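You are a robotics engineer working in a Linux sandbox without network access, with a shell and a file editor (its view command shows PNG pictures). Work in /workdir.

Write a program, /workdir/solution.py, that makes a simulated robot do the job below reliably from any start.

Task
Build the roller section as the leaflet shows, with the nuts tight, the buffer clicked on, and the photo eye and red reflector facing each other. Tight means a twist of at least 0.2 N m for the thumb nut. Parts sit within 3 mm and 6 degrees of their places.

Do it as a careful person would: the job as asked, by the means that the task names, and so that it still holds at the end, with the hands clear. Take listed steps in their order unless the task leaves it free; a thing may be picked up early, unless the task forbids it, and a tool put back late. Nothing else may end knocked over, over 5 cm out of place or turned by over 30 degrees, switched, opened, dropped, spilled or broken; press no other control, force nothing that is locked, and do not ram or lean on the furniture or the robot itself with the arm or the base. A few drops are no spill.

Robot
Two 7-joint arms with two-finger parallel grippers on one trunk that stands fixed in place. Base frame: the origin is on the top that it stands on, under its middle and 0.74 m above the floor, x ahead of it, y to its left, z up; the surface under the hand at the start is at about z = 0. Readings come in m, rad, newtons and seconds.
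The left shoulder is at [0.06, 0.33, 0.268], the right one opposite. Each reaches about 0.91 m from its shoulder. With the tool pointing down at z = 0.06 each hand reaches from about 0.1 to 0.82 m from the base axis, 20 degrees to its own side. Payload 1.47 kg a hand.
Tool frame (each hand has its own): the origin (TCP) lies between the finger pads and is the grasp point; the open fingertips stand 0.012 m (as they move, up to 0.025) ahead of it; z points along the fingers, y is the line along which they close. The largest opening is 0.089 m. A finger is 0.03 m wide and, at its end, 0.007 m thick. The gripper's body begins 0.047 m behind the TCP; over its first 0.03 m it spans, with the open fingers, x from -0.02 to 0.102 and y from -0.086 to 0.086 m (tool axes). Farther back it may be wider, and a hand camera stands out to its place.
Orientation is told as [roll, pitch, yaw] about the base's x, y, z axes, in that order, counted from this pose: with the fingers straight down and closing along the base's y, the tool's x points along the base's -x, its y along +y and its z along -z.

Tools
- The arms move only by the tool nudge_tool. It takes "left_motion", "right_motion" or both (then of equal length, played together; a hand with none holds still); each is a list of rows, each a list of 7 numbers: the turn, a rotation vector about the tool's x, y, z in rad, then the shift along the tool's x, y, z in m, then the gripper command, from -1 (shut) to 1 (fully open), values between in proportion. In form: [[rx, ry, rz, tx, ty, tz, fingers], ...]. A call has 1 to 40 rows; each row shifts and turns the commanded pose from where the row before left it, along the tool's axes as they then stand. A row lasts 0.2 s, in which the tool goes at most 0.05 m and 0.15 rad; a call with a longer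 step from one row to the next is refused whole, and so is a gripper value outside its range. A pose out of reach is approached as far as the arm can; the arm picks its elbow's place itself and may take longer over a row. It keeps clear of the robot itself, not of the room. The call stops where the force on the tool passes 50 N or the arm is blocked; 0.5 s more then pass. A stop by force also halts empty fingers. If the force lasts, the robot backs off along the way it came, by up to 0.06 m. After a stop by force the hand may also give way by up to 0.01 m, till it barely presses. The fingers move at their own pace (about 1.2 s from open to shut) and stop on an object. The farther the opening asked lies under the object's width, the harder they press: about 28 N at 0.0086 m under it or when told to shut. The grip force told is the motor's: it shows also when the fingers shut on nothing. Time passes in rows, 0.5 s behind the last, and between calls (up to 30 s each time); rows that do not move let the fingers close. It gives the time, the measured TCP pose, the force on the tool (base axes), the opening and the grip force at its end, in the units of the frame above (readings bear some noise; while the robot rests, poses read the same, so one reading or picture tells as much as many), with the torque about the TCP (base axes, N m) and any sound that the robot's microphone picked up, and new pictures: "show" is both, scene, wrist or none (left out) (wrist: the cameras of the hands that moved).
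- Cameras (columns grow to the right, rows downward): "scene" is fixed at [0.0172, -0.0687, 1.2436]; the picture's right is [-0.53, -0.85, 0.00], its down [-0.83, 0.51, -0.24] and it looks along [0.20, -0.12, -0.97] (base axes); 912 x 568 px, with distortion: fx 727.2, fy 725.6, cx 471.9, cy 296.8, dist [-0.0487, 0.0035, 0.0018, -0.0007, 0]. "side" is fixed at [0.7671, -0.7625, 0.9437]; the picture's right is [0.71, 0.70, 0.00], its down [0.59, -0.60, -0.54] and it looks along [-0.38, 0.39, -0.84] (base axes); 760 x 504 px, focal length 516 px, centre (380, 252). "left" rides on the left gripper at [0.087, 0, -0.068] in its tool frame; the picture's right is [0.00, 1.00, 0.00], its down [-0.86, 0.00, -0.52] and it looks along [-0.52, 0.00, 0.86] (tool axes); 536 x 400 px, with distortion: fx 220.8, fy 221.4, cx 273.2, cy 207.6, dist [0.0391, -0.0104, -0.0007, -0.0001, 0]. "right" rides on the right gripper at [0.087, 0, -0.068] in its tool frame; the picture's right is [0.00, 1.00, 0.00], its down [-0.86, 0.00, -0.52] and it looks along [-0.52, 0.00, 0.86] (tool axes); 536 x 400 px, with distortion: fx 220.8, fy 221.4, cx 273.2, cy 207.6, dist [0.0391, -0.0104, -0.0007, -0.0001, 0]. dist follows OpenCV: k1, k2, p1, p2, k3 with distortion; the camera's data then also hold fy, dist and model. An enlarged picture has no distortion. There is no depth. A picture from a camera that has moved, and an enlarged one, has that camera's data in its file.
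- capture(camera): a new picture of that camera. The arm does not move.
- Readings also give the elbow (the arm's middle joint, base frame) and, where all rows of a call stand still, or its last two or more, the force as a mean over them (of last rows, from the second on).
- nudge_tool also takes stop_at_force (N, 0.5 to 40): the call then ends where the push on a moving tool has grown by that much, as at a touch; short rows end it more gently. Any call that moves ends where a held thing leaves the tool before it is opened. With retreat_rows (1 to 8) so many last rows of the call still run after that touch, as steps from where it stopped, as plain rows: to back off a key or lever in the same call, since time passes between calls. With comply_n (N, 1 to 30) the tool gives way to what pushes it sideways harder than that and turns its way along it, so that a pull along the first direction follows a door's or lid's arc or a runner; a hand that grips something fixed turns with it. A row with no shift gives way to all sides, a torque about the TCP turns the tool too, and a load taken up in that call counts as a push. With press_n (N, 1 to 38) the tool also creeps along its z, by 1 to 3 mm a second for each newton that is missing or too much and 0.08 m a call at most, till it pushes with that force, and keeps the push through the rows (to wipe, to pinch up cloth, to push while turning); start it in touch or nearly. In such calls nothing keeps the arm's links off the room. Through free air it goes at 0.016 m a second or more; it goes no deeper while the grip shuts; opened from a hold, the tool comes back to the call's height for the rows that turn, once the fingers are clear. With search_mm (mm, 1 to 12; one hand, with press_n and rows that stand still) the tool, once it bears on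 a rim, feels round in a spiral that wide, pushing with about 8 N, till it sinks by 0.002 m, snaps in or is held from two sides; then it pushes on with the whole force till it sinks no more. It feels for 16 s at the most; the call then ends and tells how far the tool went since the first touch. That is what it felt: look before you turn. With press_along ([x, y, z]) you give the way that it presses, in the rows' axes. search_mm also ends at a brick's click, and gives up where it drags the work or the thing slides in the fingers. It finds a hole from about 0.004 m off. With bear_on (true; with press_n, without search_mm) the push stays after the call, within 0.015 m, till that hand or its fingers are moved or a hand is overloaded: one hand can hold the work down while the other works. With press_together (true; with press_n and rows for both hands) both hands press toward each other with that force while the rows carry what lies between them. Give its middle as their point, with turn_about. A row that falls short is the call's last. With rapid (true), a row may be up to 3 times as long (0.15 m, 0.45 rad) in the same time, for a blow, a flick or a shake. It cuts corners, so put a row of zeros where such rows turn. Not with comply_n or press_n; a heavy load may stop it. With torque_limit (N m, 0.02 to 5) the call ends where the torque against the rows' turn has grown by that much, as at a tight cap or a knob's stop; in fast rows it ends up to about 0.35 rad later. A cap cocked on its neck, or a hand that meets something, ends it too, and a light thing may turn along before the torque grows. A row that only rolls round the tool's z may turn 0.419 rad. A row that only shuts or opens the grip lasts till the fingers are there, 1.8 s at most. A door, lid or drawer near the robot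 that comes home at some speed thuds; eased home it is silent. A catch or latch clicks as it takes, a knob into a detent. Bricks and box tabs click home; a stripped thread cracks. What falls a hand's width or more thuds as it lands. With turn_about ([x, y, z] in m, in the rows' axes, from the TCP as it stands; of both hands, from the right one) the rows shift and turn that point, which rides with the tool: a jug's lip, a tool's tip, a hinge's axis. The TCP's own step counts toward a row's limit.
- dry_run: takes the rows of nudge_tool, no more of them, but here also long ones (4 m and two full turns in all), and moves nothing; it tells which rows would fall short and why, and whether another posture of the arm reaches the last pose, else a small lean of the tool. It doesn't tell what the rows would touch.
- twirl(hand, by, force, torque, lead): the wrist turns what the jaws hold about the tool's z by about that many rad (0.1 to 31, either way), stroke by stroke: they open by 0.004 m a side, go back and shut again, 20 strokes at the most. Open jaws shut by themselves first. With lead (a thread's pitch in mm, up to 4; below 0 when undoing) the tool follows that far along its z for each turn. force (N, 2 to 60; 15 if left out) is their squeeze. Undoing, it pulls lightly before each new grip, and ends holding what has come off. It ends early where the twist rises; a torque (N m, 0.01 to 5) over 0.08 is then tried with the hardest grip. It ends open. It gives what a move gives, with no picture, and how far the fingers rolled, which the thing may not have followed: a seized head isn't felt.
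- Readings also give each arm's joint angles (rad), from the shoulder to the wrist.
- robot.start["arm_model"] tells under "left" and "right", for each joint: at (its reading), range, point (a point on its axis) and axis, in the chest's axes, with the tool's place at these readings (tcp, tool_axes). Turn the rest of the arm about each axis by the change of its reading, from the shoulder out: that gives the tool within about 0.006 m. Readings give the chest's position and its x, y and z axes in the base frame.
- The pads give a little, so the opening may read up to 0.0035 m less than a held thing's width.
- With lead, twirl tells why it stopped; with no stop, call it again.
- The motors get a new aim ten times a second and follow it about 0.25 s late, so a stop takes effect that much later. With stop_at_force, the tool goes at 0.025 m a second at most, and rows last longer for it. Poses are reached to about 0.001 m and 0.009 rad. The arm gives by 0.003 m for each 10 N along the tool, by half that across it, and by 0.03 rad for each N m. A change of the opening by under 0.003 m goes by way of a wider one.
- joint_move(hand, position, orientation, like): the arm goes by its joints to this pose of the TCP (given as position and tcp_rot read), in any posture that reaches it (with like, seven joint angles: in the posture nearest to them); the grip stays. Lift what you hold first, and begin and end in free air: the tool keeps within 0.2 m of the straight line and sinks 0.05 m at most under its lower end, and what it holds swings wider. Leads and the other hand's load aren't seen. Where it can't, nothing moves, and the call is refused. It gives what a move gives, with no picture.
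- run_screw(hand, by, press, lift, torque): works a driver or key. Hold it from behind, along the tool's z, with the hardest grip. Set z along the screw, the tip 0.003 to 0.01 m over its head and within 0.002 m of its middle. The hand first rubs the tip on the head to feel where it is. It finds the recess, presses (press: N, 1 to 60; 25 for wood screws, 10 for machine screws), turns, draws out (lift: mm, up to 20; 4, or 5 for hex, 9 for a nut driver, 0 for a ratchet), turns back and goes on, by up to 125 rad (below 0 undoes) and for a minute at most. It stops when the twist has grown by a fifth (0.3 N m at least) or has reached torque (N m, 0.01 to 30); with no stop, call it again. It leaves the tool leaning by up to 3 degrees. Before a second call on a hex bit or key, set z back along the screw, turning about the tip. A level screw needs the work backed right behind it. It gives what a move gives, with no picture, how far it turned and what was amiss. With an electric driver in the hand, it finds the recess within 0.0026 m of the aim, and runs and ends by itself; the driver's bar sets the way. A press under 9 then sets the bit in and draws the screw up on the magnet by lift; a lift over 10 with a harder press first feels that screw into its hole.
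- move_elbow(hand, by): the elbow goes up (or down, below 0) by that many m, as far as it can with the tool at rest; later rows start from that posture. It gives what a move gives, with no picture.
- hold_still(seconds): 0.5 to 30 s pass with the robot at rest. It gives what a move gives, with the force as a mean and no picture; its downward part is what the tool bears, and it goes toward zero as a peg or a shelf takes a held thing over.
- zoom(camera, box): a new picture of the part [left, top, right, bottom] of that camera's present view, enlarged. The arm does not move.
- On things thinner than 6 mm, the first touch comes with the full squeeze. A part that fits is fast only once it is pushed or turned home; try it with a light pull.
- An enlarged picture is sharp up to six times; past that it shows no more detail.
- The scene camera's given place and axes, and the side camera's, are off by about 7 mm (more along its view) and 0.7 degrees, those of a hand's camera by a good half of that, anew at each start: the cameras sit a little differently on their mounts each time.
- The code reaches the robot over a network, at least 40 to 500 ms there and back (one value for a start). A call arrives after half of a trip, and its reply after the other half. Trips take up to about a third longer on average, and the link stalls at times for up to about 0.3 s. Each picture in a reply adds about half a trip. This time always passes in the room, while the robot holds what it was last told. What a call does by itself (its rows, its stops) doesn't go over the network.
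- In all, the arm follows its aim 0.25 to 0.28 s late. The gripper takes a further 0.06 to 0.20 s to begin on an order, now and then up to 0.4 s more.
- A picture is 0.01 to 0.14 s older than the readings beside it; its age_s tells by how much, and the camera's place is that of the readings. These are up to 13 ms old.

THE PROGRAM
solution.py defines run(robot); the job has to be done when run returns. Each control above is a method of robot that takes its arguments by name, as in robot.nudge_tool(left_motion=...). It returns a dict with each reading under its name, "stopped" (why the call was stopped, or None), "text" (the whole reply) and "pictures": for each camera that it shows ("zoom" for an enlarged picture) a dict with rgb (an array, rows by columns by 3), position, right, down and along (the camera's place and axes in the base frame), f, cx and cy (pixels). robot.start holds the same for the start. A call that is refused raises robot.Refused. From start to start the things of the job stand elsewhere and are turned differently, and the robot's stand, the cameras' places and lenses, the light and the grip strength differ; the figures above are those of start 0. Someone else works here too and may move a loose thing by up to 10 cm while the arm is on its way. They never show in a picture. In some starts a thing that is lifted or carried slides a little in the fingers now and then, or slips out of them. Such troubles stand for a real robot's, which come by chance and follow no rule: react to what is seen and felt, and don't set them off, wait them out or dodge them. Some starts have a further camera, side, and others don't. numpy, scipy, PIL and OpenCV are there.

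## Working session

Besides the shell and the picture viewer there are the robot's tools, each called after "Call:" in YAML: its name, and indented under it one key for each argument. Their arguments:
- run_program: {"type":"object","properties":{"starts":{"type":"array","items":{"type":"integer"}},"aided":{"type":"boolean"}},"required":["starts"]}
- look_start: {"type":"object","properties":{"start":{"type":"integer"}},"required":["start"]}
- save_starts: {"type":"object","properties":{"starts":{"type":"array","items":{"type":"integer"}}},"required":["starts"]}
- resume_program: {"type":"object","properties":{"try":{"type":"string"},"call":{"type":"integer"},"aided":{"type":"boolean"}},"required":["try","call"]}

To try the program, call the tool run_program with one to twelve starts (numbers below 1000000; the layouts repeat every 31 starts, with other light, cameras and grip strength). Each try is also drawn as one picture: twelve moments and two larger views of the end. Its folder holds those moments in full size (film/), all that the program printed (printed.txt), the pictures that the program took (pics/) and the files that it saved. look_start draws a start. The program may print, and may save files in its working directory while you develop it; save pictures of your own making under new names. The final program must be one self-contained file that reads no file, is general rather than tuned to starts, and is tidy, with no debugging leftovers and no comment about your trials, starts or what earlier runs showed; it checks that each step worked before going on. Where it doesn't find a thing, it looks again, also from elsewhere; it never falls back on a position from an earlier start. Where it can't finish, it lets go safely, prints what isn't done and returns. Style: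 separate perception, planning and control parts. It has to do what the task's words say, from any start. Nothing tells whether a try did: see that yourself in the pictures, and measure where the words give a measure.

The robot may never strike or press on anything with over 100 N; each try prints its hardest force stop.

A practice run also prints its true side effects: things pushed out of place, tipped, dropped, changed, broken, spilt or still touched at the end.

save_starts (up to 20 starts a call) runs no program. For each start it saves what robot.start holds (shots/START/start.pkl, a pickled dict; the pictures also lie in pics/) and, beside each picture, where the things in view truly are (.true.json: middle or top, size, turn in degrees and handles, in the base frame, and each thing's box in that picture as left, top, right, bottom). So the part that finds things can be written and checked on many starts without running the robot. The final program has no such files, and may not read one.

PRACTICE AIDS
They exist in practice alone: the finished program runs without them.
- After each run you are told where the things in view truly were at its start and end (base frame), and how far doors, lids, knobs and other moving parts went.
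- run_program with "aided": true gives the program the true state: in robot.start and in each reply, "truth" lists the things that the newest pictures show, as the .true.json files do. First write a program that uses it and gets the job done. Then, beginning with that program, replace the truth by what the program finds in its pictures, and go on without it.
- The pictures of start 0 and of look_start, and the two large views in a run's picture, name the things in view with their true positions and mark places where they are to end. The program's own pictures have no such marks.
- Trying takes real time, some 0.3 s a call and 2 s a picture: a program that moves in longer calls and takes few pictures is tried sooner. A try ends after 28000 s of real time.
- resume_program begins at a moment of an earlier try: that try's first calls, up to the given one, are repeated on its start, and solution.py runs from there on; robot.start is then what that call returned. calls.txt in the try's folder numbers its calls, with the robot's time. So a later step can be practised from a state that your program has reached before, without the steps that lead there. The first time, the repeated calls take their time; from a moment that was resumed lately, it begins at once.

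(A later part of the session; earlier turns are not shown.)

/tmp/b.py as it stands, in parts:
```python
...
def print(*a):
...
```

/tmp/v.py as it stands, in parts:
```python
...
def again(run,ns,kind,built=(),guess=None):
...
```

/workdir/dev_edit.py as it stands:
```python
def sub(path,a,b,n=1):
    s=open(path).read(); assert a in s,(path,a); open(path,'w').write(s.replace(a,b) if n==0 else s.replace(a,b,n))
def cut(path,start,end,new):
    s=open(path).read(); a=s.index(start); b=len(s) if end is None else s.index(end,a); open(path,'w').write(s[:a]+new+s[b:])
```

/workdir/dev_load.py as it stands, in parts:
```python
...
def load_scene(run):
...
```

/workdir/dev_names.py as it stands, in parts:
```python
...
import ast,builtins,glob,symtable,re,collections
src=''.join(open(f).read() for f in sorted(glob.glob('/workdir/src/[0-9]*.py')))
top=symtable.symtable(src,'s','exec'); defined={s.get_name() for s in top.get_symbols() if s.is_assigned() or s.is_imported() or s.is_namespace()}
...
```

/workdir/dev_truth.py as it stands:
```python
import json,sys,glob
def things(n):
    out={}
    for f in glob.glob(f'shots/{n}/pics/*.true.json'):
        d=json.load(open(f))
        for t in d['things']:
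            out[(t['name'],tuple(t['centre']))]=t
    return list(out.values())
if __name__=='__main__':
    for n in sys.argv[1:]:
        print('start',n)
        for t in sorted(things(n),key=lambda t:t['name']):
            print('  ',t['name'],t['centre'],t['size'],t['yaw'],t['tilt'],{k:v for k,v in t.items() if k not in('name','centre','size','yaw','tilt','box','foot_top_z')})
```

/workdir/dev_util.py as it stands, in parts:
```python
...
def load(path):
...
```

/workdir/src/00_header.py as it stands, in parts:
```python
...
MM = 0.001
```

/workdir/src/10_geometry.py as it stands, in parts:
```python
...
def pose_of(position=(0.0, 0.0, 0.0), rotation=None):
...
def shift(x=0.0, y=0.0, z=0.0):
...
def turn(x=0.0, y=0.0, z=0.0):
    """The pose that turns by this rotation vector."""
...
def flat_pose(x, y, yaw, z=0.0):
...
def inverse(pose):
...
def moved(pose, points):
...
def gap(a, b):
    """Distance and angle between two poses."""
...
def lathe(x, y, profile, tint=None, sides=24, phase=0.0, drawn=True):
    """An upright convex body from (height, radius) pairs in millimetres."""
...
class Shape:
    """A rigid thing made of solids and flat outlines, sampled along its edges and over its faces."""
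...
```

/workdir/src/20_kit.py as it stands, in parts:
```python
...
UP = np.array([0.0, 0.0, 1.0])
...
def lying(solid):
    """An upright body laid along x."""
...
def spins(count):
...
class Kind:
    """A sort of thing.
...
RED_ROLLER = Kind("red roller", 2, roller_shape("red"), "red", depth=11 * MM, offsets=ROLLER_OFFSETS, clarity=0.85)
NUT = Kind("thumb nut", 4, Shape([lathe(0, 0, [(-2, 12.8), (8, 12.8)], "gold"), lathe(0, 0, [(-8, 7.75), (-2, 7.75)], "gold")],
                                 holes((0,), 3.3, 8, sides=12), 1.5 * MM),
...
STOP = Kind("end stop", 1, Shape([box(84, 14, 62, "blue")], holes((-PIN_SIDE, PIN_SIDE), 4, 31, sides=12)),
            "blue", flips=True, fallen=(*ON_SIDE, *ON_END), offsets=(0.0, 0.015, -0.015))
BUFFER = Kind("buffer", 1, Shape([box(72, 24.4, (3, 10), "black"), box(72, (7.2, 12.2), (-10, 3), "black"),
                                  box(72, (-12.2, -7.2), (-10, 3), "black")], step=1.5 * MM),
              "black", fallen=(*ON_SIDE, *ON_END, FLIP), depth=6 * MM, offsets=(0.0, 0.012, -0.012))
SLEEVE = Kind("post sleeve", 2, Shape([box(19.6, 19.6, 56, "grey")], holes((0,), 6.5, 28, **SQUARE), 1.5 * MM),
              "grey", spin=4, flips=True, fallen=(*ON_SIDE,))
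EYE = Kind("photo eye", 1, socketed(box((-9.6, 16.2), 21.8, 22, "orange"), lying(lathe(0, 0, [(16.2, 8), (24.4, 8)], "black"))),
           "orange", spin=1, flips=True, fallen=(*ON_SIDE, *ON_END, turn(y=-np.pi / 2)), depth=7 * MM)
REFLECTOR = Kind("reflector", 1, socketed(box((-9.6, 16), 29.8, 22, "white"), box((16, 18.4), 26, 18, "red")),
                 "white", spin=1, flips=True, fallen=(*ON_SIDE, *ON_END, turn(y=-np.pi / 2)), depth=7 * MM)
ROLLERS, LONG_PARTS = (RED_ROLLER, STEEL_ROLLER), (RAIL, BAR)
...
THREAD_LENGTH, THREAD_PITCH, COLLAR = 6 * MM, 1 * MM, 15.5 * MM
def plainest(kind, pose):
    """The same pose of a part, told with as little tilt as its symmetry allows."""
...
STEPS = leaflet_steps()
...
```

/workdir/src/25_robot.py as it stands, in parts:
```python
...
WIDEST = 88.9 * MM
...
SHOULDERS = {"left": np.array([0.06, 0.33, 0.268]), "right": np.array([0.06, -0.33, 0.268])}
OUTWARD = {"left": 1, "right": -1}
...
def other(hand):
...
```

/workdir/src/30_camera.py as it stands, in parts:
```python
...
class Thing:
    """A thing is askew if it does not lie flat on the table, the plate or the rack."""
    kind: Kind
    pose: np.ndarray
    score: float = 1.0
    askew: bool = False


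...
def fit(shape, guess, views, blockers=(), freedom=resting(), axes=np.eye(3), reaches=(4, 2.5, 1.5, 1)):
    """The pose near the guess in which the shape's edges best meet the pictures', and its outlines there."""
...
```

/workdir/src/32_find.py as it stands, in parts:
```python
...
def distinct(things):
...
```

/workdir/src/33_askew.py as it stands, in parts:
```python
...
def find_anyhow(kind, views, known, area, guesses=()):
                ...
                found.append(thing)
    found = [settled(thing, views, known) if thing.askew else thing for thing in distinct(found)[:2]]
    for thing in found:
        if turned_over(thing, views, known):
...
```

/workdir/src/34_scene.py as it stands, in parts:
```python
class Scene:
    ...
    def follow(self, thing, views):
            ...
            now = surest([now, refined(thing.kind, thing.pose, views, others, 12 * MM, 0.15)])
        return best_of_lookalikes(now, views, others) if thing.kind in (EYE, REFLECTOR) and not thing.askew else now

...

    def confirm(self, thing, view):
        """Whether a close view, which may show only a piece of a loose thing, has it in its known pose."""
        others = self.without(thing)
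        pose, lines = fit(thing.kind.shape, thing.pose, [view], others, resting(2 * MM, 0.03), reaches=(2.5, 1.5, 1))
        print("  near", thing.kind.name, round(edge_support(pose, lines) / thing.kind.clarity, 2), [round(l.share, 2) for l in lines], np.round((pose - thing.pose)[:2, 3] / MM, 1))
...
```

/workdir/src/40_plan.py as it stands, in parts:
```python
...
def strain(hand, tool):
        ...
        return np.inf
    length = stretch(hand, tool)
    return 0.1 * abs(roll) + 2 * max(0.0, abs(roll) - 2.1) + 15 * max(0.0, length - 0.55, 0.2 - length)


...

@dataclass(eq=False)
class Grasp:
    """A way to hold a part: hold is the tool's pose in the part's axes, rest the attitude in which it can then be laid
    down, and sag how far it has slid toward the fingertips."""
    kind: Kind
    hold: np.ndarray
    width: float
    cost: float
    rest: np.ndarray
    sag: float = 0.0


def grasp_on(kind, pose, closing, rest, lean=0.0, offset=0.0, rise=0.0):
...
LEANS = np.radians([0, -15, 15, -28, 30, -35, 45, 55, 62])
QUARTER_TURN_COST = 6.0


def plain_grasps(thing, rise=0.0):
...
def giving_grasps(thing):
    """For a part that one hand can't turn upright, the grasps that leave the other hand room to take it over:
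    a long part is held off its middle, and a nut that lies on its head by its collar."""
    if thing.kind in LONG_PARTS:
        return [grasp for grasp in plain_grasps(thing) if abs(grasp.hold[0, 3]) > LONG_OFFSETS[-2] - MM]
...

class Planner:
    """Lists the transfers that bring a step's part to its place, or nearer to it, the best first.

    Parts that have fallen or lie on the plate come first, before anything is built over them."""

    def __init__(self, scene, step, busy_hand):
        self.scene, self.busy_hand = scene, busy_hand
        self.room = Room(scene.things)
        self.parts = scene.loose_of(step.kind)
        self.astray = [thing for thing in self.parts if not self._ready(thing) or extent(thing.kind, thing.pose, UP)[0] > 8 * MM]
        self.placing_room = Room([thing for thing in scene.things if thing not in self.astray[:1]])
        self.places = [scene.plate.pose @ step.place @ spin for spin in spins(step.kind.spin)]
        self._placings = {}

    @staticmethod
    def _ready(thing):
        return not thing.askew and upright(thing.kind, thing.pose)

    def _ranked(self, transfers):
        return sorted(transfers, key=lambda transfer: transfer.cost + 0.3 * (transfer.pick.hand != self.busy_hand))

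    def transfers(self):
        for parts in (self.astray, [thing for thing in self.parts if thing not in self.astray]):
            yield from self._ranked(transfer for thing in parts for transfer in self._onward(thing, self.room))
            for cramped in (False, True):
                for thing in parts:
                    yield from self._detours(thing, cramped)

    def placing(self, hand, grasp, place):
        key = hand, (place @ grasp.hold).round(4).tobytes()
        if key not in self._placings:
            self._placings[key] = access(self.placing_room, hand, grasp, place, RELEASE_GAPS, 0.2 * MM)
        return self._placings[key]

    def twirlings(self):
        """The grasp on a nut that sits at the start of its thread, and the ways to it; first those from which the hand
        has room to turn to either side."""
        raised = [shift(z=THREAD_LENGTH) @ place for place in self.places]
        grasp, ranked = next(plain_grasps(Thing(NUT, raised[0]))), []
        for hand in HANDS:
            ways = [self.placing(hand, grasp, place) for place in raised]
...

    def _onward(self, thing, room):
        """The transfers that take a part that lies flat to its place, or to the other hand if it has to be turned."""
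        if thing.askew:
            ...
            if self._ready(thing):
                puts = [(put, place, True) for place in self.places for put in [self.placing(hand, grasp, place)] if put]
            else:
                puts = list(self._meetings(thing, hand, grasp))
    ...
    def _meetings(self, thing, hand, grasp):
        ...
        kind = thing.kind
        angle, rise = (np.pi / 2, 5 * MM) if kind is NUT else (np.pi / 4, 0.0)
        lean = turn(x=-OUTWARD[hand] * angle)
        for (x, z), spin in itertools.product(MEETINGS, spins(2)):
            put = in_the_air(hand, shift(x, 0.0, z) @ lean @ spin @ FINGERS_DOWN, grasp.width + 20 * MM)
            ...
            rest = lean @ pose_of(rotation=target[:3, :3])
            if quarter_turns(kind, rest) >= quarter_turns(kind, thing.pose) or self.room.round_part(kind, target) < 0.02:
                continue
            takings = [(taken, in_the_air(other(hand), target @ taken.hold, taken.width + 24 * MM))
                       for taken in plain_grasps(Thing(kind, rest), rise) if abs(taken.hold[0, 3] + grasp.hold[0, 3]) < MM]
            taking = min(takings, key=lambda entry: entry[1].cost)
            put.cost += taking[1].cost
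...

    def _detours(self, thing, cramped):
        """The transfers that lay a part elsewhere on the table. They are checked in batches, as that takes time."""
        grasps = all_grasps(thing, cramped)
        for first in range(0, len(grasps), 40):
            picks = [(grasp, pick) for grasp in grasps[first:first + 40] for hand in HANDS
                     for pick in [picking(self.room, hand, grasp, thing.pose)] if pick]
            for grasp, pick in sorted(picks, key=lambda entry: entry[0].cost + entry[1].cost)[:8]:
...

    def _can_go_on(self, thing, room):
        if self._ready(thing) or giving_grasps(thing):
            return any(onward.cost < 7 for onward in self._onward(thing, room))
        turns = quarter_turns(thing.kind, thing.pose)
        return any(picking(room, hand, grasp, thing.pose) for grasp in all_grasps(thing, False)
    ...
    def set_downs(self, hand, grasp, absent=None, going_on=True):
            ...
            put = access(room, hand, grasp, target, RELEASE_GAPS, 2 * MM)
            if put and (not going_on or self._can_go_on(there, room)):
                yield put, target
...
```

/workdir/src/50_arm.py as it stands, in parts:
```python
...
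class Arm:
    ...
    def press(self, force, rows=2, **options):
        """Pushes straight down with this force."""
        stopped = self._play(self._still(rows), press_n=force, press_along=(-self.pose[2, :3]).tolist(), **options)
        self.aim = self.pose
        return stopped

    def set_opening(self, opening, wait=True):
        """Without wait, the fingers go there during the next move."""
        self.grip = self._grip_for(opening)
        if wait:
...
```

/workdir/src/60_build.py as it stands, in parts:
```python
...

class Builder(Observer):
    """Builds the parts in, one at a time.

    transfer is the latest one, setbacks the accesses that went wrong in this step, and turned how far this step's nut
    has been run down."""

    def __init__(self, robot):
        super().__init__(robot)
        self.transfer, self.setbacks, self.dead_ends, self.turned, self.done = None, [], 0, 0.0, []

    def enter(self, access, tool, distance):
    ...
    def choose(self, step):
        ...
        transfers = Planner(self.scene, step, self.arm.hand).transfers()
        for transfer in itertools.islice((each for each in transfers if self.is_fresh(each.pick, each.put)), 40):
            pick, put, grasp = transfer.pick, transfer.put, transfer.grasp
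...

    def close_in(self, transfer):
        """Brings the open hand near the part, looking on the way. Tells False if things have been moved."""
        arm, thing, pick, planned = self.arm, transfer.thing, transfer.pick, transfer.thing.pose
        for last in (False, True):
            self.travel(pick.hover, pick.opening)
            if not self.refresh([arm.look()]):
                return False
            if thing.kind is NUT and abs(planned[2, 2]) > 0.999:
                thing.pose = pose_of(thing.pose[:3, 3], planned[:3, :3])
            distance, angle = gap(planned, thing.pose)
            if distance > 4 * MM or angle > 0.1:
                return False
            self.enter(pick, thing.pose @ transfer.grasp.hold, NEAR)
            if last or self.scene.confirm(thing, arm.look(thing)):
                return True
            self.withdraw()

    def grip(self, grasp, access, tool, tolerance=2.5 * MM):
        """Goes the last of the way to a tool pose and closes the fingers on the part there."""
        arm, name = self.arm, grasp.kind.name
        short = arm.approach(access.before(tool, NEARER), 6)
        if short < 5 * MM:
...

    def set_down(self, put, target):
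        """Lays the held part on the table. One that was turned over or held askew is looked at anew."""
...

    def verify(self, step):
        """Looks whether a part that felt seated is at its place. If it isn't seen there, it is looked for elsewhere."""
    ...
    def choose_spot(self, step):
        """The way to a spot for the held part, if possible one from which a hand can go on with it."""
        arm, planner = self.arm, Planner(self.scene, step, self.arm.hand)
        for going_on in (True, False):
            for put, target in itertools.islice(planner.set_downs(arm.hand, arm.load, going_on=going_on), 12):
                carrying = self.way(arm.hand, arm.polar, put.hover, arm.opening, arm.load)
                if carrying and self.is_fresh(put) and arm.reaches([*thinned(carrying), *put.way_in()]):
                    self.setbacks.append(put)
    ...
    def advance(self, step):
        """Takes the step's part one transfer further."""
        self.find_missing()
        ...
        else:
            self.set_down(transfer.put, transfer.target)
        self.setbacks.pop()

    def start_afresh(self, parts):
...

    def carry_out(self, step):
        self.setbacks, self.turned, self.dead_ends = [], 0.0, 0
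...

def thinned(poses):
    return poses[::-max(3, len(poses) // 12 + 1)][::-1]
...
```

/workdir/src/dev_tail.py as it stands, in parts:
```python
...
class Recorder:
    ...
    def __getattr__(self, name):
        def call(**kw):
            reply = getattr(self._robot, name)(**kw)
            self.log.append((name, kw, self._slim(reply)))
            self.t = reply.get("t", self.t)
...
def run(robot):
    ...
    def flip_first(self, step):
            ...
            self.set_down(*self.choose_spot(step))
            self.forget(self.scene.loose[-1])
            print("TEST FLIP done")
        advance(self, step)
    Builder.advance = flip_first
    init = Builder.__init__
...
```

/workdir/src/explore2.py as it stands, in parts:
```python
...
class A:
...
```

```bash
cd /workdir; grep -v "  plate" runs/019_start21/notes.txt | cut -c1-200 | tail -22; python3 - <<'E'
import pickle
log=pickle.load(open('/workdir/runs/019_start21/log.pkl','rb'))
for i in range(169,190):
    for t in log[i][2].get('truth') or []:
        if 'roller' in str(t.get('name')) and i in (171,183,185): print(i,{k:v for k,v in t.items() if k not in('box',)})
E
```

```text
[131 t=278 cpu=56] steel roller in slot 2: done
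[136 t=288 cpu=61]   near steel roller 0.88 [np.float64(1.0)] [0.3 0.4]
[141 t=297 cpu=61]  picked steel roller left final cost 5.4 lean 0 at [0.288 0.181 0.022] width 31.4
[143 t=300 cpu=62]   in hand steel roller 1.12 0.0 2.3 -0.1
[148 t=308 cpu=62]   seat steel roller 1.6 1.6 aside 1.2 [1.2 0.2] 
[151 t=311 cpu=63]   verify 1.08 [-0.2  1.1  1.6] -0.0
[151 t=311 cpu=63] steel roller in slot 3: done
[156 t=321 cpu=68]   near red roller 0.93 [np.float64(1.0)] [-0.1  0.2]
[160 t=329 cpu=68]  picked red roller left final cost 2.9 lean 0 at [0.427 0.181 0.022] width 31.2
[162 t=332 cpu=68]   in hand red roller 0.87 -0.2 -1.3 -0.5
[167 t=356 cpu=69]   seat red roller 6.5 -0.5 aside 2.9 [-2.  -1.6] 
[171 t=361 cpu=69]   verify 0.28 [-1.1  1.7  3.6] -1.4
[175 t=368 cpu=70]   verify 0.21 [-1.3  0.3  2.1] 0.0
[187 t=395 cpu=86]   found red roller [(0.77, True, [445.0, -95.0, 44.0], [-0.03, -0.0, 1.0]), (0.92, True, [445.0, -95.0, 46.0], [0.09, -0.0, 1.0])]
[187 t=395 cpu=86] red roller in slot 4: the red roller is not in its place
[192 t=433 cpu=113]   near red roller 0.07 [np.float64(1.0)] [-0.7  0. ]
[201 t=447 cpu=113]  picked red roller left final cost 2.9 lean 0 at [0.589 0.234 0.016] width 34.0
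[203 t=450 cpu=113]   in hand red roller 0.31 14.6 -11.6 -18.0
[206 t=453 cpu=113] red roller in slot 4: the left arm did not get where it should (stopped in row 3 (left hand): the force on the tool passed its limit at 52 N (the readings are from after the stop);
[208 t=457 cpu=117] Giving up: there is no room to lay the red roller down. Not done: red roller in slot 4, steel roller in slot 5, red roller in slot 6, guide bar 1, guide bar 2, thumb nut 1, thumb n
[208 t=457 cpu=120] The hand could not be put away: there is no room to lay the red roller down
[208 t=457 cpu=120] end; done 5 t 457 cpu 120 MB 367
171 {'name': 'steel roller', 'centre': [0.24, 0.181, 0.022], 'size': [0.152, 0.032, 0.032], 'yaw': -90.0, 'tilt': 9, 'foot_top_z': [0.004, 0.04]}
171 {'name': 'steel roller', 'centre': [0.44, 0.037, 0.038], 'size': [0.152, 0.032, 0.032], 'yaw': -178.0, 'tilt': 45, 'foot_top_z': [0.015, 0.061]}
171 {'name': 'steel roller', 'centre': [0.441, -0.009, 0.038], 'size': [0.152, 0.032, 0.032], 'yaw': 1.0, 'tilt': 27, 'foot_top_z': [0.016, 0.059]}
171 {'name': 'red rubber roller', 'centre': [0.589, 0.233, 0.016], 'size': [0.152, 0.032, 0.032], 'yaw': 64.0, 'tilt': 0, 'foot_top_z': [0.0, 0.032]}
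171 {'name': 'steel roller', 'centre': [0.442, -0.054, 0.038], 'size': [0.152, 0.032, 0.032], 'yaw': 2.0, 'tilt': 81, 'foot_top_z': [0.02, 0.056]}
171 {'name': 'red rubber roller', 'centre': [0.444, -0.095, 0.045], 'size': [0.152, 0.032, 0.032], 'yaw': 6.0, 'tilt': 39, 'foot_top_z': [0.016, 0.074]}
183 {'name': 'steel roller', 'centre': [0.24, 0.181, 0.022], 'size': [0.152, 0.032, 0.032], 'yaw': -90.0, 'tilt': 9, 'foot_top_z': [0.004, 0.04]}
183 {'name': 'steel roller', 'centre': [0.44, 0.037, 0.038], 'size': [0.152, 0.032, 0.032], 'yaw': -178.0, 'tilt': 45, 'foot_top_z': [0.015, 0.061]}
183 {'name': 'steel roller', 'centre': [0.441, -0.009, 0.038], 'size': [0.152, 0.032, 0.032], 'yaw': 1.0, 'tilt': 27, 'foot_top_z': [0.016, 0.059]}
183 {'name': 'red rubber roller', 'centre': [0.589, 0.233, 0.016], 'size': [0.152, 0.032, 0.032], 'yaw': 64.0, 'tilt': 0, 'foot_top_z': [0.0, 0.032]}
183 {'name': 'steel roller', 'centre': [0.442, -0.054, 0.038], 'size': [0.152, 0.032, 0.032], 'yaw': 2.0, 'tilt': 81, 'foot_top_z': [0.02, 0.056]}
183 {'name': 'red rubber roller', 'centre': [0.444, -0.095, 0.045], 'size': [0.152, 0.032, 0.032], 'yaw': 6.0, 'tilt': 39, 'foot_top_z': [0.016, 0.074]}
185 {'name': 'steel roller', 'centre': [0.24, 0.181, 0.022], 'size': [0.152, 0.032, 0.032], 'yaw': -90.0, 'tilt': 9, 'foot_top_z': [0.004, 0.04]}
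185 {'name': 'steel roller', 'centre': [0.44, 0.037, 0.038], 'size': [0.152, 0.032, 0.032], 'yaw': -178.0, 'tilt': 45, 'foot_top_z': [0.015, 0.061]}
185 {'name': 'steel roller', 'centre': [0.441, -0.009, 0.038], 'size': [0.152, 0.032, 0.032], 'yaw': 1.0, 'tilt': 27, 'foot_top_z': [0.016, 0.059]}
185 {'name': 'red rubber roller', 'centre': [0.589, 0.233, 0.016], 'size': [0.152, 0.032, 0.032], 'yaw': 64.0, 'tilt': 0, 'foot_top_z': [0.0, 0.032]}
185 {'name': 'steel roller', 'centre': [0.442, -0.054, 0.038], 'size': [0.152, 0.032, 0.032], 'yaw': 2.0, 'tilt': 81, 'foot_top_z': [0.02, 0.056]}
185 {'name': 'red rubber roller', 'centre': [0.444, -0.095, 0.045], 'size': [0.152, 0.032, 0.032], 'yaw': 6.0, 'tilt': 39, 'foot_top_z': [0.016, 0.074]}
```

```bash
cd /workdir; ./tr 019_start21 171 190 | grep zoom | cut -c1-20 | tr '\n' ' '; ./py dev_show.py 019_start21 171,183,185,187 2
```

```text
171 zoom l  173 zoom l  175 zoom l  177 zoom l  179 zoom l  181 zoom l  183 zoom l  185 zoom l  187 zoom l  190 zoom l  
```

View /tmp/s.png

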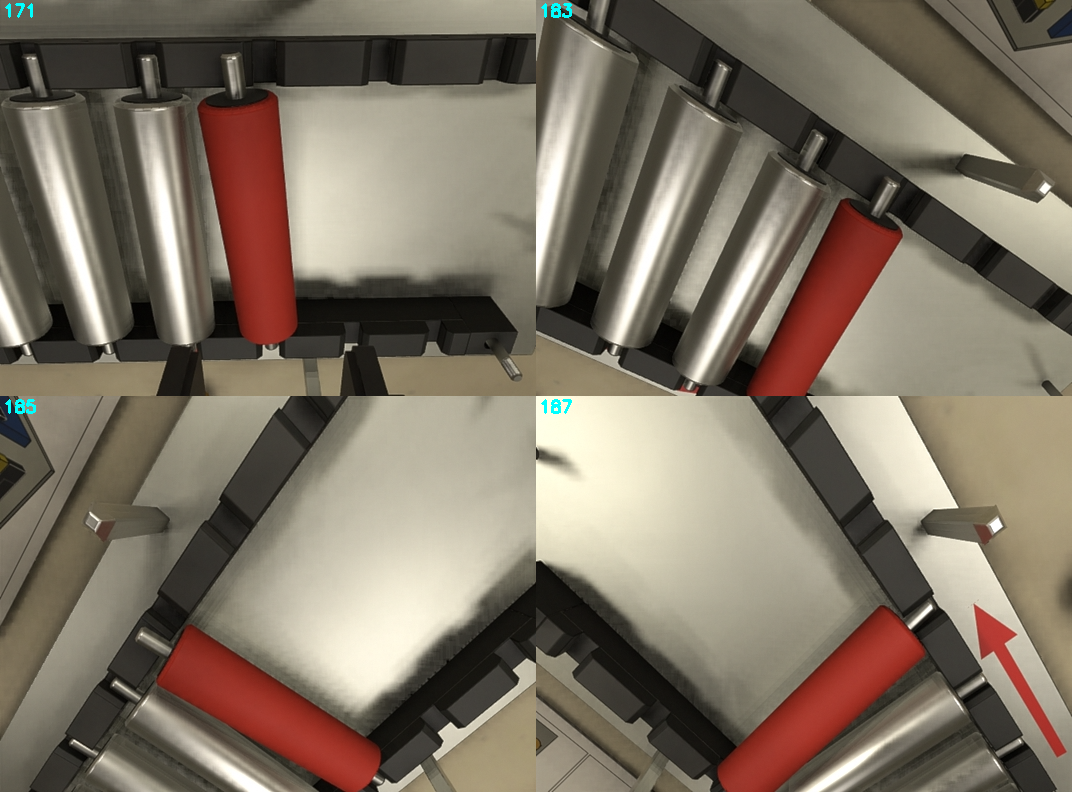

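```bash
cd /workdir; grep -H "did not get\|no way\|refused" runs/01[789]*/notes.txt | cut -c6-230; cat > /tmp/t5.py <<'E'
from dev_load import *
import re
for run in sorted(glob.glob('runs/01[89]_*')):
    log=pickle.load(open(run+'/log.pkl','rb')); txt=open(run+'/notes.txt').read()
    bad={int(m[1]) for m in re.finditer(r'\[(\d+) .*did not get',txt)}
    best={}
    for i,(n,kw,r) in enumerate(log):
        if n=='nudge_tool':
            h='left' if 'left_motion' in kw else 'right'; p=np.array(r[h+'_position']); d=np.linalg.norm(p[:2]-SHOULDERS[other(h)][:2])
            if i in bad: print(run[5:],i,h,p,'d other',round(d,3),'own',round(np.linalg.norm(p[:2]-SHOULDERS[h][:2]),3),'joints',r[h+'_joint angles'])
            elif p[2]<0.06 and d<0.27: best[round(d,2)]=i
    print('  ok',run[5:],sorted(best.items())[:4])
E
./py /tmp/t5.py
```

```text
018_start18/notes.txt:[80 t=232 cpu=46] side rail 1: the right arm did not get where it should (stopped in row 1 (right hand): the held thing left the tool; the commanded pose is now the measured one)
019_start21/notes.txt:[206 t=453 cpu=113] red roller in slot 4: the left arm did not get where it should (stopped in row 3 (left hand): the force on the tool passed its limit at 52 N (the readings are from after the stop); th
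019_start23/notes.txt:[169 t=365 cpu=83] steel roller in slot 5: the right arm did not get where it should (it fell short)
019_start24/notes.txt:[189 t=442 cpu=67] steel roller in slot 5: the right arm did not get where it should (it fell short)
019_start27/notes.txt:[586 t=1871 cpu=241] photo eye: no way was found to bring the photo eye to its place
019_start28/notes.txt:[189 t=404 cpu=72] steel roller in slot 5: the right arm did not get where it should (it fell short)
  ok 018_start13 []
  ok 018_start14 []
  ok 018_start15 [(np.float64(0.19), 340), (np.float64(0.23), 49)]
  ok 018_start16 []
018_start18 80 right [0.47 0.01 0.25] d other 0.522 own 0.531 joints [0.436, 0.197, 0.278, 1.73, -0.058, 1.223, -0.86]
  ok 018_start18 []
  ok 018_start3 [(np.float64(0.17), 139)]
  ok 018_start4 [(np.float64(0.26), 118)]
  ok 018_start8 []
019_start21 206 left [ 0.44 -0.11  0.09] d other 0.438 own 0.577 joints [0.632, 0.449, 0.314, 1.96, -0.696, 0.651, 1.466]
  ok 019_start21 []
  ok 019_start22 []
019_start23 169 right [0.22 0.26 0.17] d other 0.18 own 0.61 joints [0.604, 0.581, 0.768, 1.646, -0.185, 0.956, -1.089]
  ok 019_start23 [(np.float64(0.18), 354), (np.float64(0.21), 194), (np.float64(0.22), 282), (np.float64(0.24), 1002)]
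019_start24 189 right [0.22 0.32 0.1 ] d other 0.158 own 0.67 joints [1.019, 0.599, 0.316, 1.862, -0.117, 0.208, -0.194]
  ok 019_start24 [(np.float64(0.16), 188), (np.float64(0.21), 528), (np.float64(0.22), 565), (np.float64(0.23), 403)]
  ok 019_start25 [(np.float64(0.12), 476), (np.float64(0.2), 149), (np.float64(0.23), 109), (np.float64(0.26), 503)]
  ok 019_start26 [(np.float64(0.22), 526), (np.float64(0.23), 135), (np.float64(0.25), 393), (np.float64(0.27), 612)]
  ok 019_start27 [(np.float64(0.16), 677), (np.float64(0.17), 298), (np.float64(0.2), 358), (np.float64(0.25), 729)]
019_start28 189 right [0.22 0.23 0.14] d other 0.191 own 0.584 joints [1.096, 0.476, 0.227, 1.682, -0.119, 0.997, -0.154]
  ok 019_start28 [(np.float64(0.14), 539), (np.float64(0.19), 187), (np.float64(0.21), 402), (np.float64(0.23), 331)]
```

```bash
cd /workdir; cat > /tmp/e2.py <<'E'
import sys; sys.path.insert(0,'/workdir')
from dev_edit import sub,cut
S='/workdir/src/'
# ---- perception
sub(S+'30_camera.py','''    """A thing is askew if it does not lie flat on the table, the plate or the rack."""
    kind: Kind
    pose: np.ndarray
    score: float = 1.0
    askew: bool = False
''','''    """A thing is askew if it does not lie flat on the table, the plate or the rack, and inverted if it is known to stand
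    upside down though it looks the same that way."""
    kind: Kind
    pose: np.ndarray
    score: float = 1.0
    askew: bool = False
    inverted: bool = False

    def resembles(self, thing):
        gaps = [gap(self.pose @ same, thing.pose) for same in self.kind.symmetries]
        return self.kind is thing.kind and any(distance < 5 * MM and angle < 0.3 for distance, angle in gaps)
''')
sub(S+'33_askew.py','''    found = [settled(thing, views, known) if thing.askew else thing for thing in distinct(found)[:2]]
''','''    found = [settled(best_of_lookalikes(thing, views, known), views, known) if thing.askew else thing
             for thing in distinct(found)[:2]]
''')
sub(S+'34_scene.py','''        return best_of_lookalikes(now, views, others) if thing.kind in (EYE, REFLECTOR) and not thing.askew else now''',
'''        return best_of_lookalikes(now, views, others) if thing.kind in (EYE, REFLECTOR) and not thing.askew else now''')
sub(S+'34_scene.py','''    def confirm(self, thing, view):
        """Whether a close view, which may show only a piece of a loose thing, has it in its known pose."""
        others = self.without(thing)
        pose, lines = fit(thing.kind.shape, thing.pose, [view], others,''','''    def confirm(self, thing, high, close):
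        """Whether a high view and a close one, which may show only a piece of a loose thing, have it in its known pose."""
        others = self.without(thing)
        if slid_along(thing, [high, close], others) is not None:
            print("  slid", thing.kind.name)
            return False
        pose, lines = fit(thing.kind.shape, thing.pose, [close], others,''')
# ---- planning
P=S+'40_plan.py'
sub(P,'''    length = stretch(hand, tool)
    return 0.1 * abs(roll) + 2 * max(0.0, abs(roll) - 2.1) + 15 * max(0.0, length - 0.55, 0.2 - length)
''','''    length, to_other = stretch(hand, tool), np.linalg.norm(tool[:2, 3] - SHOULDERS[other(hand)][:2])
    return (0.1 * abs(roll) + 2 * max(0.0, abs(roll) - 2.1) + 15 * max(0.0, length - 0.55, 0.2 - length)
            + 25 * max(0.0, 0.21 - to_other))
''')
sub(P,'''    """A way to hold a part: hold is the tool's pose in the part's axes, rest the attitude in which it can then be laid
    down, and sag how far it has slid toward the fingertips."""
    kind: Kind
    hold: np.ndarray
    width: float
    cost: float
    rest: np.ndarray
    sag: float = 0.0
''','''    """A way to hold a part: hold is the tool's pose in the part's axes, planned the same before any slipping, rest the
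    attitude in which the part can then be laid down, and sag how far it has slid toward the fingertips."""
    kind: Kind
    hold: np.ndarray
    width: float
    cost: float
    rest: np.ndarray
    sag: float = 0.0

    def __post_init__(self):
        self.planned = self.hold
''')
sub(P,'''QUARTER_TURN_COST = 6.0
''','''QUARTER_TURN_COST = 6.0
FACE_TO_FACE = {NUT: 5 * MM, STOP: 8 * MM}
''')
sub(P,'''    a long part is held off its middle, and a nut that lies on its head by its collar."""
''','''    a long part is held off its middle, an inverted one by its upper half, and a nut that lies on its head by its collar."""
    if thing.inverted:
        return [grasp for grasp in plain_grasps(thing, FACE_TO_FACE[thing.kind]) if grasp.width < WIDEST / 2]
''')
cut(P,'class Planner:','    def twirlings','''class Planner:
    """Lists the transfers that bring a step's part to its place, or nearer to it, the best first.

    Parts that are astray, having fallen or come to lie on the plate, come first, before anything is built over them."""

    def __init__(self, scene, step, busy_hand):
        self.scene, self.step, self.busy_hand = scene, step, busy_hand
        self.room = Room(scene.things)
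        self.parts = scene.loose_of(step.kind)
        self.astray = [thing for thing in self.parts if not self._ready(thing) or extent(thing.kind, thing.pose, UP)[0] > 8 * MM]
        self.places = [scene.plate.pose @ step.place @ spin for spin in spins(step.kind.spin)]
        self._rooms, self._placings = {}, {}

    @staticmethod
    def _ready(thing):
        return not thing.askew and not thing.inverted and upright(thing.kind, thing.pose)

    def _ranked(self, transfers):
        return sorted(transfers, key=lambda transfer: transfer.cost + 0.3 * (transfer.pick.hand != self.busy_hand))

    def transfers(self):
        for parts in (self.astray, [thing for thing in self.parts if thing not in self.astray]):
            yield from self._ranked(transfer for thing in parts for transfer in self._onward(thing, self.room, thing))
            for cramped, thing in itertools.product((False, True), parts):
                yield from self._detours(thing, cramped, self.room)
            for thing in parts if self.step.kind in ROLLERS else ():
                yield from self._detours(thing, True, self._wedging_room(thing))

    def _wedging_room(self, roller):
        """A finger can work its way in between two rollers that lie close, as if the other one were thinner."""
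        return Room([Thing(ROLLER_CORE, thing.pose) if thing.kind in ROLLERS and thing is not roller else thing
                     for thing in self.scene.things])

    def _placing_room(self, absent):
        """What is round the place once this part has been taken up, or None if another one is in the place's way."""
        if absent not in self._rooms:
            strays = Room([thing for thing in self.astray if thing is not absent])
            free = min(strays.round_part(self.step.kind, shift(z=rise) @ self.places[0]) for rise in (0.0, self.step.entry))
            self._rooms[absent] = Room(self.scene.without(absent)) if free > 0.5 * MM else None
        return self._rooms[absent]

    def placing(self, hand, grasp, place, absent=None):
        absent = absent if absent in self.astray else None
        key, room = (hand, absent, (place @ grasp.hold).round(4).tobytes()), self._placing_room(absent)
        if key not in self._placings:
            self._placings[key] = room and access(room, hand, grasp, place, RELEASE_GAPS, 0.2 * MM)
        return self._placings[key]

''')
sub(P,'''    def _onward(self, thing, room):
''','''    def _onward(self, thing, room, absent):
''')
sub(P,'''                puts = [(put, place, True) for place in self.places for put in [self.placing(hand, grasp, place)] if put]
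''','''                puts = [(put, place, True) for place in self.places for put in [self.placing(hand, grasp, place, absent)] if put]
''')
sub(P,'''        angle, rise = (np.pi / 2, 5 * MM) if kind is NUT else (np.pi / 4, 0.0)
        lean = turn(x=-OUTWARD[hand] * angle)
''','''        lean = turn(x=-OUTWARD[hand] * (np.pi / 2 if kind in FACE_TO_FACE else np.pi / 4))
''')
sub(P,'''            if quarter_turns(kind, rest) >= quarter_turns(kind, thing.pose) or self.room.round_part(kind, target) < 0.02:
                continue
            takings = [(taken, in_the_air(other(hand), target @ taken.hold, taken.width + 24 * MM))
                       for taken in plain_grasps(Thing(kind, rest), rise) if abs(taken.hold[0, 3] + grasp.hold[0, 3]) < MM]
''','''            nearer = thing.inverted or quarter_turns(kind, rest) < quarter_turns(kind, thing.pose)
            if not nearer or self.room.round_part(kind, target) < 0.02:
                continue
            takings = [(taken, in_the_air(other(hand), target @ taken.hold, taken.width + 24 * MM))
                       for taken in plain_grasps(Thing(kind, rest), FACE_TO_FACE.get(kind, 0.0))
                       if abs(taken.hold[0, 3] + grasp.hold[0, 3]) < MM and taken.width < WIDEST / 2]
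''')
sub(P,'''    def _detours(self, thing, cramped):
        """The transfers that lay a part elsewhere on the table. They are checked in batches, as that takes time."""
        grasps = all_grasps(thing, cramped)
''','''    def _detours(self, thing, cramped, room):
        """The transfers that lay a part elsewhere on the table. They are checked in batches, as that takes time."""
        grasps = all_grasps(thing, cramped)
''')
sub(P,'for pick in [picking(self.room, hand, grasp, thing.pose)] if pick]','for pick in [picking(room, hand, grasp, thing.pose)] if pick]')
sub(P,'''    def _can_go_on(self, thing, room):
        if self._ready(thing) or giving_grasps(thing):
            return any(onward.cost < 7 for onward in self._onward(thing, room))
''','''    def _can_go_on(self, thing, room, absent):
        if self._ready(thing) or giving_grasps(thing):
            return any(onward.cost < 7 for onward in self._onward(thing, room, absent))
''')
sub(P,'self._can_go_on(there, room))','self._can_go_on(there, room, absent))')
sub(S+'20_kit.py','''NUT = Kind("thumb nut"''','''ROLLER_CORE = Kind("roller core", 0, Shape([lying(lathe(0, 0, [(-60, 10), (60, 10)], sides=12))]), "")
NUT = Kind("thumb nut"''')
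# ---- arm
A=S+'50_arm.py'
sub(A,'''        stopped = self._play(self._still(rows), press_n=force, press_along=(-self.pose[2, :3]).tolist(), **options)
        self.aim = self.pose
        return stopped
''','''        stopped = self._play(self._still(rows), press_n=force, press_along=(-self.pose[2, :3]).tolist(), **options)
        if np.linalg.norm(self._read("ft_force")[:2]) > 3 or abs(self._read("torque")[2]) > 0.25:
            self._play(self._still(5), comply_n=1.5)
            print("  relaxed", np.round(self._read("ft_force"), 1), np.round(self._read("torque"), 2))
        self.aim = self.pose
        return stopped
''')
sub(A,'''"""Pushes straight down with this force."""''','''"""Pushes straight down with this force. A sideways strain that is left would jerk the next move, so it is eased."""''')
# ---- builder
B=S+'60_build.py'
sub(B,'''    transfer is the latest one, setbacks the accesses that went wrong in this step, and turned how far this step's nut
    has been run down."""

    def __init__(self, robot):
        super().__init__(robot)
        self.transfer, self.setbacks, self.dead_ends, self.turned, self.done = None, [], 0, 0.0, []
''','''    transfer is the latest one, and tally what has been learnt in the present step."""

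    def __init__(self, robot):
        super().__init__(robot)
        self.transfer, self.tally, self.done, self.turn_overs = None, Tally(), [], 0
''')
sub(B,'''class Builder(Observer):''','''@dataclass
class Tally:
    """The accesses that went wrong in a step, the parts that a close view did not confirm, how often no way was left,
    how often the buffer went home without a click, and how far the nut has been run down."""
    setbacks: list = field(default_factory=list)
    doubts: list = field(default_factory=list)
    dead_ends: int = 0
    silences: int = 0
    turned: float = 0.0


class Builder(Observer):''')
for n in ('setbacks','dead_ends','turned'): sub(B,'self.'+n,'self.tally.'+n,0)
sub(B,'''if self.is_fresh(each.pick, each.put)), 40):''','''if self.is_fresh(each.pick, each.put)), 120):''')
cut(B,'    def close_in(','    def grip(','''    def close_in(self, transfer):
        """Brings the open hand near the part, looking on the way. Tells False if things have been moved. A part that
        is not confirmed from close by is looked for anew, and trusted if it is found as it was."""
        arm, thing, pick, planned = self.arm, transfer.thing, transfer.pick, transfer.thing.pose
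        self.travel(pick.hover, pick.opening)
        high = arm.look()
        if not self.refresh([high]):
            return False
        if thing.kind is NUT and abs(planned[2, 2]) > 0.999:
            thing.pose = pose_of(thing.pose[:3, 3], planned[:3, :3])
        distance, angle = gap(planned, thing.pose)
        if distance > 4 * MM or angle > 0.1:
            return False
        self.enter(pick, thing.pose @ transfer.grasp.hold, NEAR)
        if self.scene.confirm(thing, high, arm.look(thing)) or any(map(thing.resembles, self.tally.doubts)):
            return True
        self.tally.doubts.append(thing)
        self.forget(thing)
        raise Trouble(f"the {thing.kind.name} does not look as expected from close by")

''')
cut(B,'    def set_down(','    def verify(','''    def set_down(self, put, target, sure=False):
        """Lays the held part on the table, which levels a long one that has turned between the pads. Unless it is sure
        to lie as planned, it is then looked at anew."""
        arm, kind = self.arm, self.arm.load.kind
        self.travel(put.hover)
        arm.inside, lowest = put, put.before(put.tool, -6 * MM)
        short = arm.approach(put.before(put.tool, NEAR), 10)
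        short = arm.approach(lowest, 4) if short < 5 * MM else short + NEAR
        if short > 0.011 and arm.holding and kind in (*LONG_PARTS, *ROLLERS):
            short, sure = arm.approach(lowest, 10), False
        if short > 0.03 and arm.holding:
            raise Trouble(f"the {kind.name} met something on its way down")
        thing = Thing(kind, plainest(kind, target))
        self.scene.loose.append(thing)
        if not sure or short > 0.011:
            self.forget(thing)
        self.let_go()

    def build_in(self, step, transfer):
        """Brings the held part into its place and lets go of it. Where it doesn't go in, the aim is varied a little."""
        arm, put = self.arm, transfer.put
        place = inverse(self.scene.plate.pose) @ transfer.target
        self.travel(put.hover)
        for trial, (along, across, yaw) in enumerate(AIMS):
            self.check_load()
            if gap(arm.load.hold, arm.load.planned)[1] > (0.12 if trial and step.kind in LONG_PARTS else 0.3):
                raise Trouble(f"the {step.kind.name} has turned in the fingers")
            self.watch_plate()
            target = self.scene.plate.pose @ place
            goal = target @ flat_pose(along * MM, across * MM, yaw) @ arm.load.hold
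            self.enter(put, goal, step.entry + 6 * MM)
            arm.settle(put.before(goal, step.entry + 6 * MM))
            if self.seat(step, target, patient=trial >= 2) or not arm.holding:
                if step.kind in (SLEEVE, EYE, REFLECTOR) and gap(arm.pose, goal)[1] > 0.03:
                    arm.approach(pose_of(arm.pose[:3, 3], goal[:3, :3]), 10)
                self.scene.built.append(step)
                self.let_go()
                return
            self.withdraw()
            if self.stop_seems_inverted:
                break
        raise Trouble(f"the {step.kind.name} does not go into its place")

    @property
    def stop_seems_inverted(self):
        """The end stop looks the same either way up, but the buffer clicks only onto its top."""
        return self.tally.silences >= 3 and self.turn_overs < 4

    def seat(self, step, target, patient):
        """Lowers the held part, feeling for the way in where it catches. Tells whether it got to its place; a nut only
        goes as far as the start of the thread. A long part that stands on a stud's tip is felt in only if patient."""
        arm, kind, grasp = self.arm, step.kind, self.arm.load
        height = (target @ grasp.hold)[2, 3] + THREAD_LENGTH * (kind is NUT)
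        self.link.sounds, slack = "", 1.7 * MM - grasp.sag * (kind is NUT)
        for _ in range(3):
            arm.lower(height - 3 * MM - grasp.sag, 8)
            if kind is BUFFER and "snap" not in self.link.sounds and arm.holding:
                arm.press(28, rows=8)
            elif step.entry > 0.02 and slack < arm.pose[2, 3] - height < 0.01 and arm.holding:
                print("  firmer", kind.name, round((arm.pose[2, 3] - height) / MM, 1))
                arm.lower(height - 3 * MM - grasp.sag, 15)
            above = arm.pose[2, 3] - height
            if kind in LONG_PARTS and above > step.entry - 5 * MM and not patient:
                return False
            if above > slack and arm.holding and "snap" not in self.link.sounds:
                slack = (4.2 if arm.feel_in((3 if kind is NUT else 4) * MM) else 1.7) * MM
            ends = kind.shape.corners[[kind.shape.corners[:, 0].argmin(), kind.shape.corners[:, 0].argmax()]] * (kind is not NUT)
            aside = np.linalg.norm((moved(arm.held[0].pose, ends) - moved(target, ends))[:, :2], axis=1).max()
            print("  seat", kind.name, round(above / MM, 1), round((arm.pose[2, 3] - height) / MM, 1), "aside", round(aside / MM, 1), np.round((inverse(arm.pose) @ (arm.held[0].pose - target))[:2, 3] / MM, 1), self.link.sounds)
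            if kind is BUFFER and "snap" in self.link.sounds:
                return True
            if not arm.holding or aside > 6.5 * MM:
                return False
            if kind is BUFFER and above < slack:
                self.tally.silences += 1
                return False
            if kind is not BUFFER and arm.pose[2, 3] - height < slack:
                return True
        return False

''')
sub(B,'''        arm, planner = self.arm, Planner(self.scene, step, self.arm.hand)
        for going_on in (True, False):
            for put, target in itertools.islice(planner.set_downs(arm.hand, arm.load, going_on=going_on), 12):
''','''        arm, planner = self.arm, Planner(self.scene, step, self.arm.hand)
        grasp = replace(arm.load, hold=arm.load.planned)
        for going_on in (True, False):
            for put, target in itertools.islice(planner.set_downs(arm.hand, grasp, going_on=going_on), 12):
''')
sub(B,'''            self.set_down(transfer.put, transfer.target)
        self.tally.setbacks.pop()
''','''            self.set_down(transfer.put, transfer.target, sure=not transfer.thing.askew and transfer.put.tool[2, 2] < -0.99)
        self.tally.setbacks = self.tally.setbacks[1:-1]
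''')
sub(B,'''        """Takes the step's part one transfer further."""''','''        """Takes the step's part one transfer further. After that, the oldest setback gets another chance."""''')
cut(B,'    def carry_out(','def thinned','''    def take_back(self):
        """Counts the end stop as a loose part again, and one that is upside down."""
        step = self.done.pop()
        print(f"{step.name}: the buffer does not click onto it, so it is turned over")
        self.scene.built.remove(step)
        self.scene.loose.append(Thing(step.kind, self.scene.plate.pose @ step.place, inverted=True))
        self.turn_overs += 1

    def carry_out(self, step):
        """Works at a step till it is done, or till the one before it has to be done again."""
        self.tally = Tally()
        for _ in range(ATTEMPTS):
            try:
                self.recover(step)
                if self.stop_seems_inverted:
                    self.take_back()
                    return
                if step not in self.scene.built:
                    self.advance(step)
                if step in self.scene.built:
                    self.verify(step)
                    if step.kind is NUT:
                        self.tighten(step)
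                    self.done.append(step)
                    print(f"{step.name}: done")
                    return
            except Trouble as trouble:
                print(f"{step.name}: {trouble}")
                if any(arm.load and not arm.holding for arm in self.arms.values()):
                    self.tally.setbacks = self.tally.setbacks[:-1]
        raise Impossible(f"{step.name} could not be built in")

    def build(self):
        self.get_bearings()
        while len(self.done) < len(STEPS):
            self.carry_out(STEPS[len(self.done)])

    def finish(self):
        """Lays down whatever is still held, on what is under it if there is no better way, and takes the hand clear."""
        if self.scene and len(self.done) < len(STEPS):
            with contextlib.suppress(Impossible, Trouble):
                self.recover(STEPS[len(self.done)])
        try:
            arm = self.arm
            if arm.holding:
                arm.inside = arm.inside or Access(arm.hand, arm.pose, arm.pose, UP, arm.opening + 10 * MM, 0.0)
                arm.lower(0.0, 4)
                self.let_go()
            self.swing(*PARKED)
        except Trouble as trouble:
            print("The hand could not be put away:", trouble)


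''')
T=S+'dev_tail.py'
sub(T,'''            reply = getattr(self._robot, name)(**kw)
''','''            if len(self.log) == DEV.get("cap", 1100):
                self.log.append(("cap", {}, {}))
                raise Impossible("call cap")
            reply = getattr(self._robot, name)(**kw)
''')
E
python3 /tmp/e2.py; ./mk "dict()"; python3 dev_names.py | tail -6
```

```text
2775 solution.py
unused local absent in _onward
unused local room in _detours
unused: ['__post_init__']
attributes not defined here: ['Refused', 'T', 'all', 'any', 'append', 'argmax', 'argmin', 'as_matrix', 'as_rotvec', 'astype', 'choice', 'copy', 'default_rng', 'dirichlet', 'dry_run', 'exponential', 'extend', 'fromkeys', 'get', 'imag', 'index', 'integers', 'items', 'join', 'max', 'mean', 'min', 'neighbors', 'norm', 'normal', 'permutation', 'pop', 'prod', 'ravel', 'real', 'reduceat', 'remove', 'reshape', 'round', 'setdefault', 'simplices', 'solve', 'start', 'sum', 'suppress', 'take', 'tobytes', 'tolist', 'transpose', 'uniform', 'values', 'zoom']
stored, never read: []
long lines: 11
```

```bash
cd /workdir; python3 - <<'E'
from dev_edit import sub
T='/workdir/src/dev_tail.py'
sub(T,'''            self.forget(self.scene.loose[-1])
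''','')
sub(T,'''        advance(self, step)
    Builder.advance''','''        if step.kind is STOP and 2 not in flipped and DEV.get("flipstop"):
            flipped.append(2)
            self.scene.loose_of(STOP)[0].inverted = True
        advance(self, step)
    Builder.advance''')
E
./mk "dict(steps=[0,8,10,14,15],flipnut=True,flipstop=True,cap=650)"; cat > /tmp/t6.py <<'E'
from dev_load import *
for run in ('019_start24','019_start25','019_start27','019_start28'):
    sc,c=load_scene(run)
    sc.built=list(STEPS[:14]); 
    for s in STEPS[:15]: sc.loose.remove(sc.loose_of(s.kind)[0])
    sc.loose.append(Thing(STOP,sc.plate.pose@STEPS[14].place,inverted=True))
    t0=time.time(); T=list(itertools.islice(Planner(sc,STEPS[14],'left').transfers(),4))
    print(run,[(t.pick.hand,round(t.cost,1),bool(t.taking),np.round(t.grasp.hold[:3,3]*1000).tolist(), t.taking and np.round(t.taking[0].hold[:3,3]*1000).tolist()) for t in T],round(time.time()-t0,1))
sc,c=load_scene('019_start21'); sc.built=list(STEPS[:5])
for s in STEPS[:5]: sc.loose.remove(sc.loose_of(s.kind)[0])
sc.loose.remove(min(sc.loose_of(RED_ROLLER),key=lambda t:np.linalg.norm(t.pose[:2,3]-(0.427,0.181))))
p=flat_pose(0.445,-0.095,np.radians(6),0.045)@turn(y=-0.09)
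sc.loose.append(Thing(RED_ROLLER,p,askew=True))
t0=time.time(); T=list(itertools.islice(Planner(sc,STEPS[5],'left').transfers(),5))
print([(t.pick.hand,round(t.cost,1),t.final,np.round(t.thing.pose[:3,3],3),np.round(t.grasp.hold[:3,3]*1000).tolist(),round(t.pick.opening*1000,1)) for t in T],round(time.time()-t0,1))
E
./py /tmp/t6.py
```

```text
2777 solution.py
019_start24 [('left', np.float64(3.4), True, [-0.0, -0.0, 33.0], [0.0, -0.0, -33.0]), ('right', np.float64(3.6), True, [-0.0, -0.0, 33.0], [0.0, 0.0, -33.0]), ('left', np.float64(4.1), True, [15.0, 0.0, 33.0], [-15.0, -0.0, -33.0]), ('left', np.float64(4.1), True, [-15.0, -0.0, 33.0], [15.0, -0.0, -33.0])] 1.4
019_start25 [('left', np.float64(3.4), True, [-0.0, -0.0, 33.0], [0.0, -0.0, -33.0]), ('right', np.float64(3.4), True, [-0.0, -0.0, 33.0], [0.0, 0.0, -33.0]), ('left', np.float64(3.8), True, [-0.0, -0.0, 33.0], [0.0, 0.0, -33.0]), ('left', np.float64(4.2), True, [-15.0, -0.0, 33.0], [15.0, -0.0, -33.0])] 1.3
019_start27 [('left', np.float64(3.4), True, [0.0, 0.0, 33.0], [-0.0, -0.0, -33.0]), ('right', np.float64(3.4), True, [0.0, 0.0, 33.0], [-0.0, 0.0, -33.0]), ('right', np.float64(3.7), True, [0.0, 0.0, 33.0], [-0.0, -0.0, -33.0]), ('left', np.float64(4.1), True, [-15.0, 0.0, 33.0], [15.0, -0.0, -33.0])] 1.6
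019_start28 [('right', np.float64(3.4), True, [-0.0, 0.0, 33.0], [0.0, 0.0, -33.0]), ('right', np.float64(4.1), True, [-15.0, 0.0, 33.0], [15.0, 0.0, -33.0]), ('right', np.float64(4.1), True, [15.0, 0.0, 33.0], [-15.0, 0.0, -33.0]), ('left', np.float64(4.9), True, [-15.0, 0.0, 33.0], [15.0, -0.0, -33.0])] 1.0
[('right', np.float64(3.8), False, array([ 0.45, -0.1 ,  0.04]), [-13.0, 0.0, 15.0], 35.2), ('left', np.float64(3.8), False, array([ 0.45, -0.1 ,  0.04]), [-13.0, 0.0, 15.0], 35.2), ('left', np.float64(4.1), False, array([ 0.45, -0.1 ,  0.04]), [-13.0, 0.0, 15.0], 35.2), ('right', np.float64(4.3), False, array([ 0.45, -0.1 ,  0.04]), [-16.0, -0.0, 13.0], 35.2), ('left', np.float64(4.4), False, array([ 0.45, -0.1 ,  0.04]), [-16.0, -0.0, 13.0], 35.2)] 30.4
```

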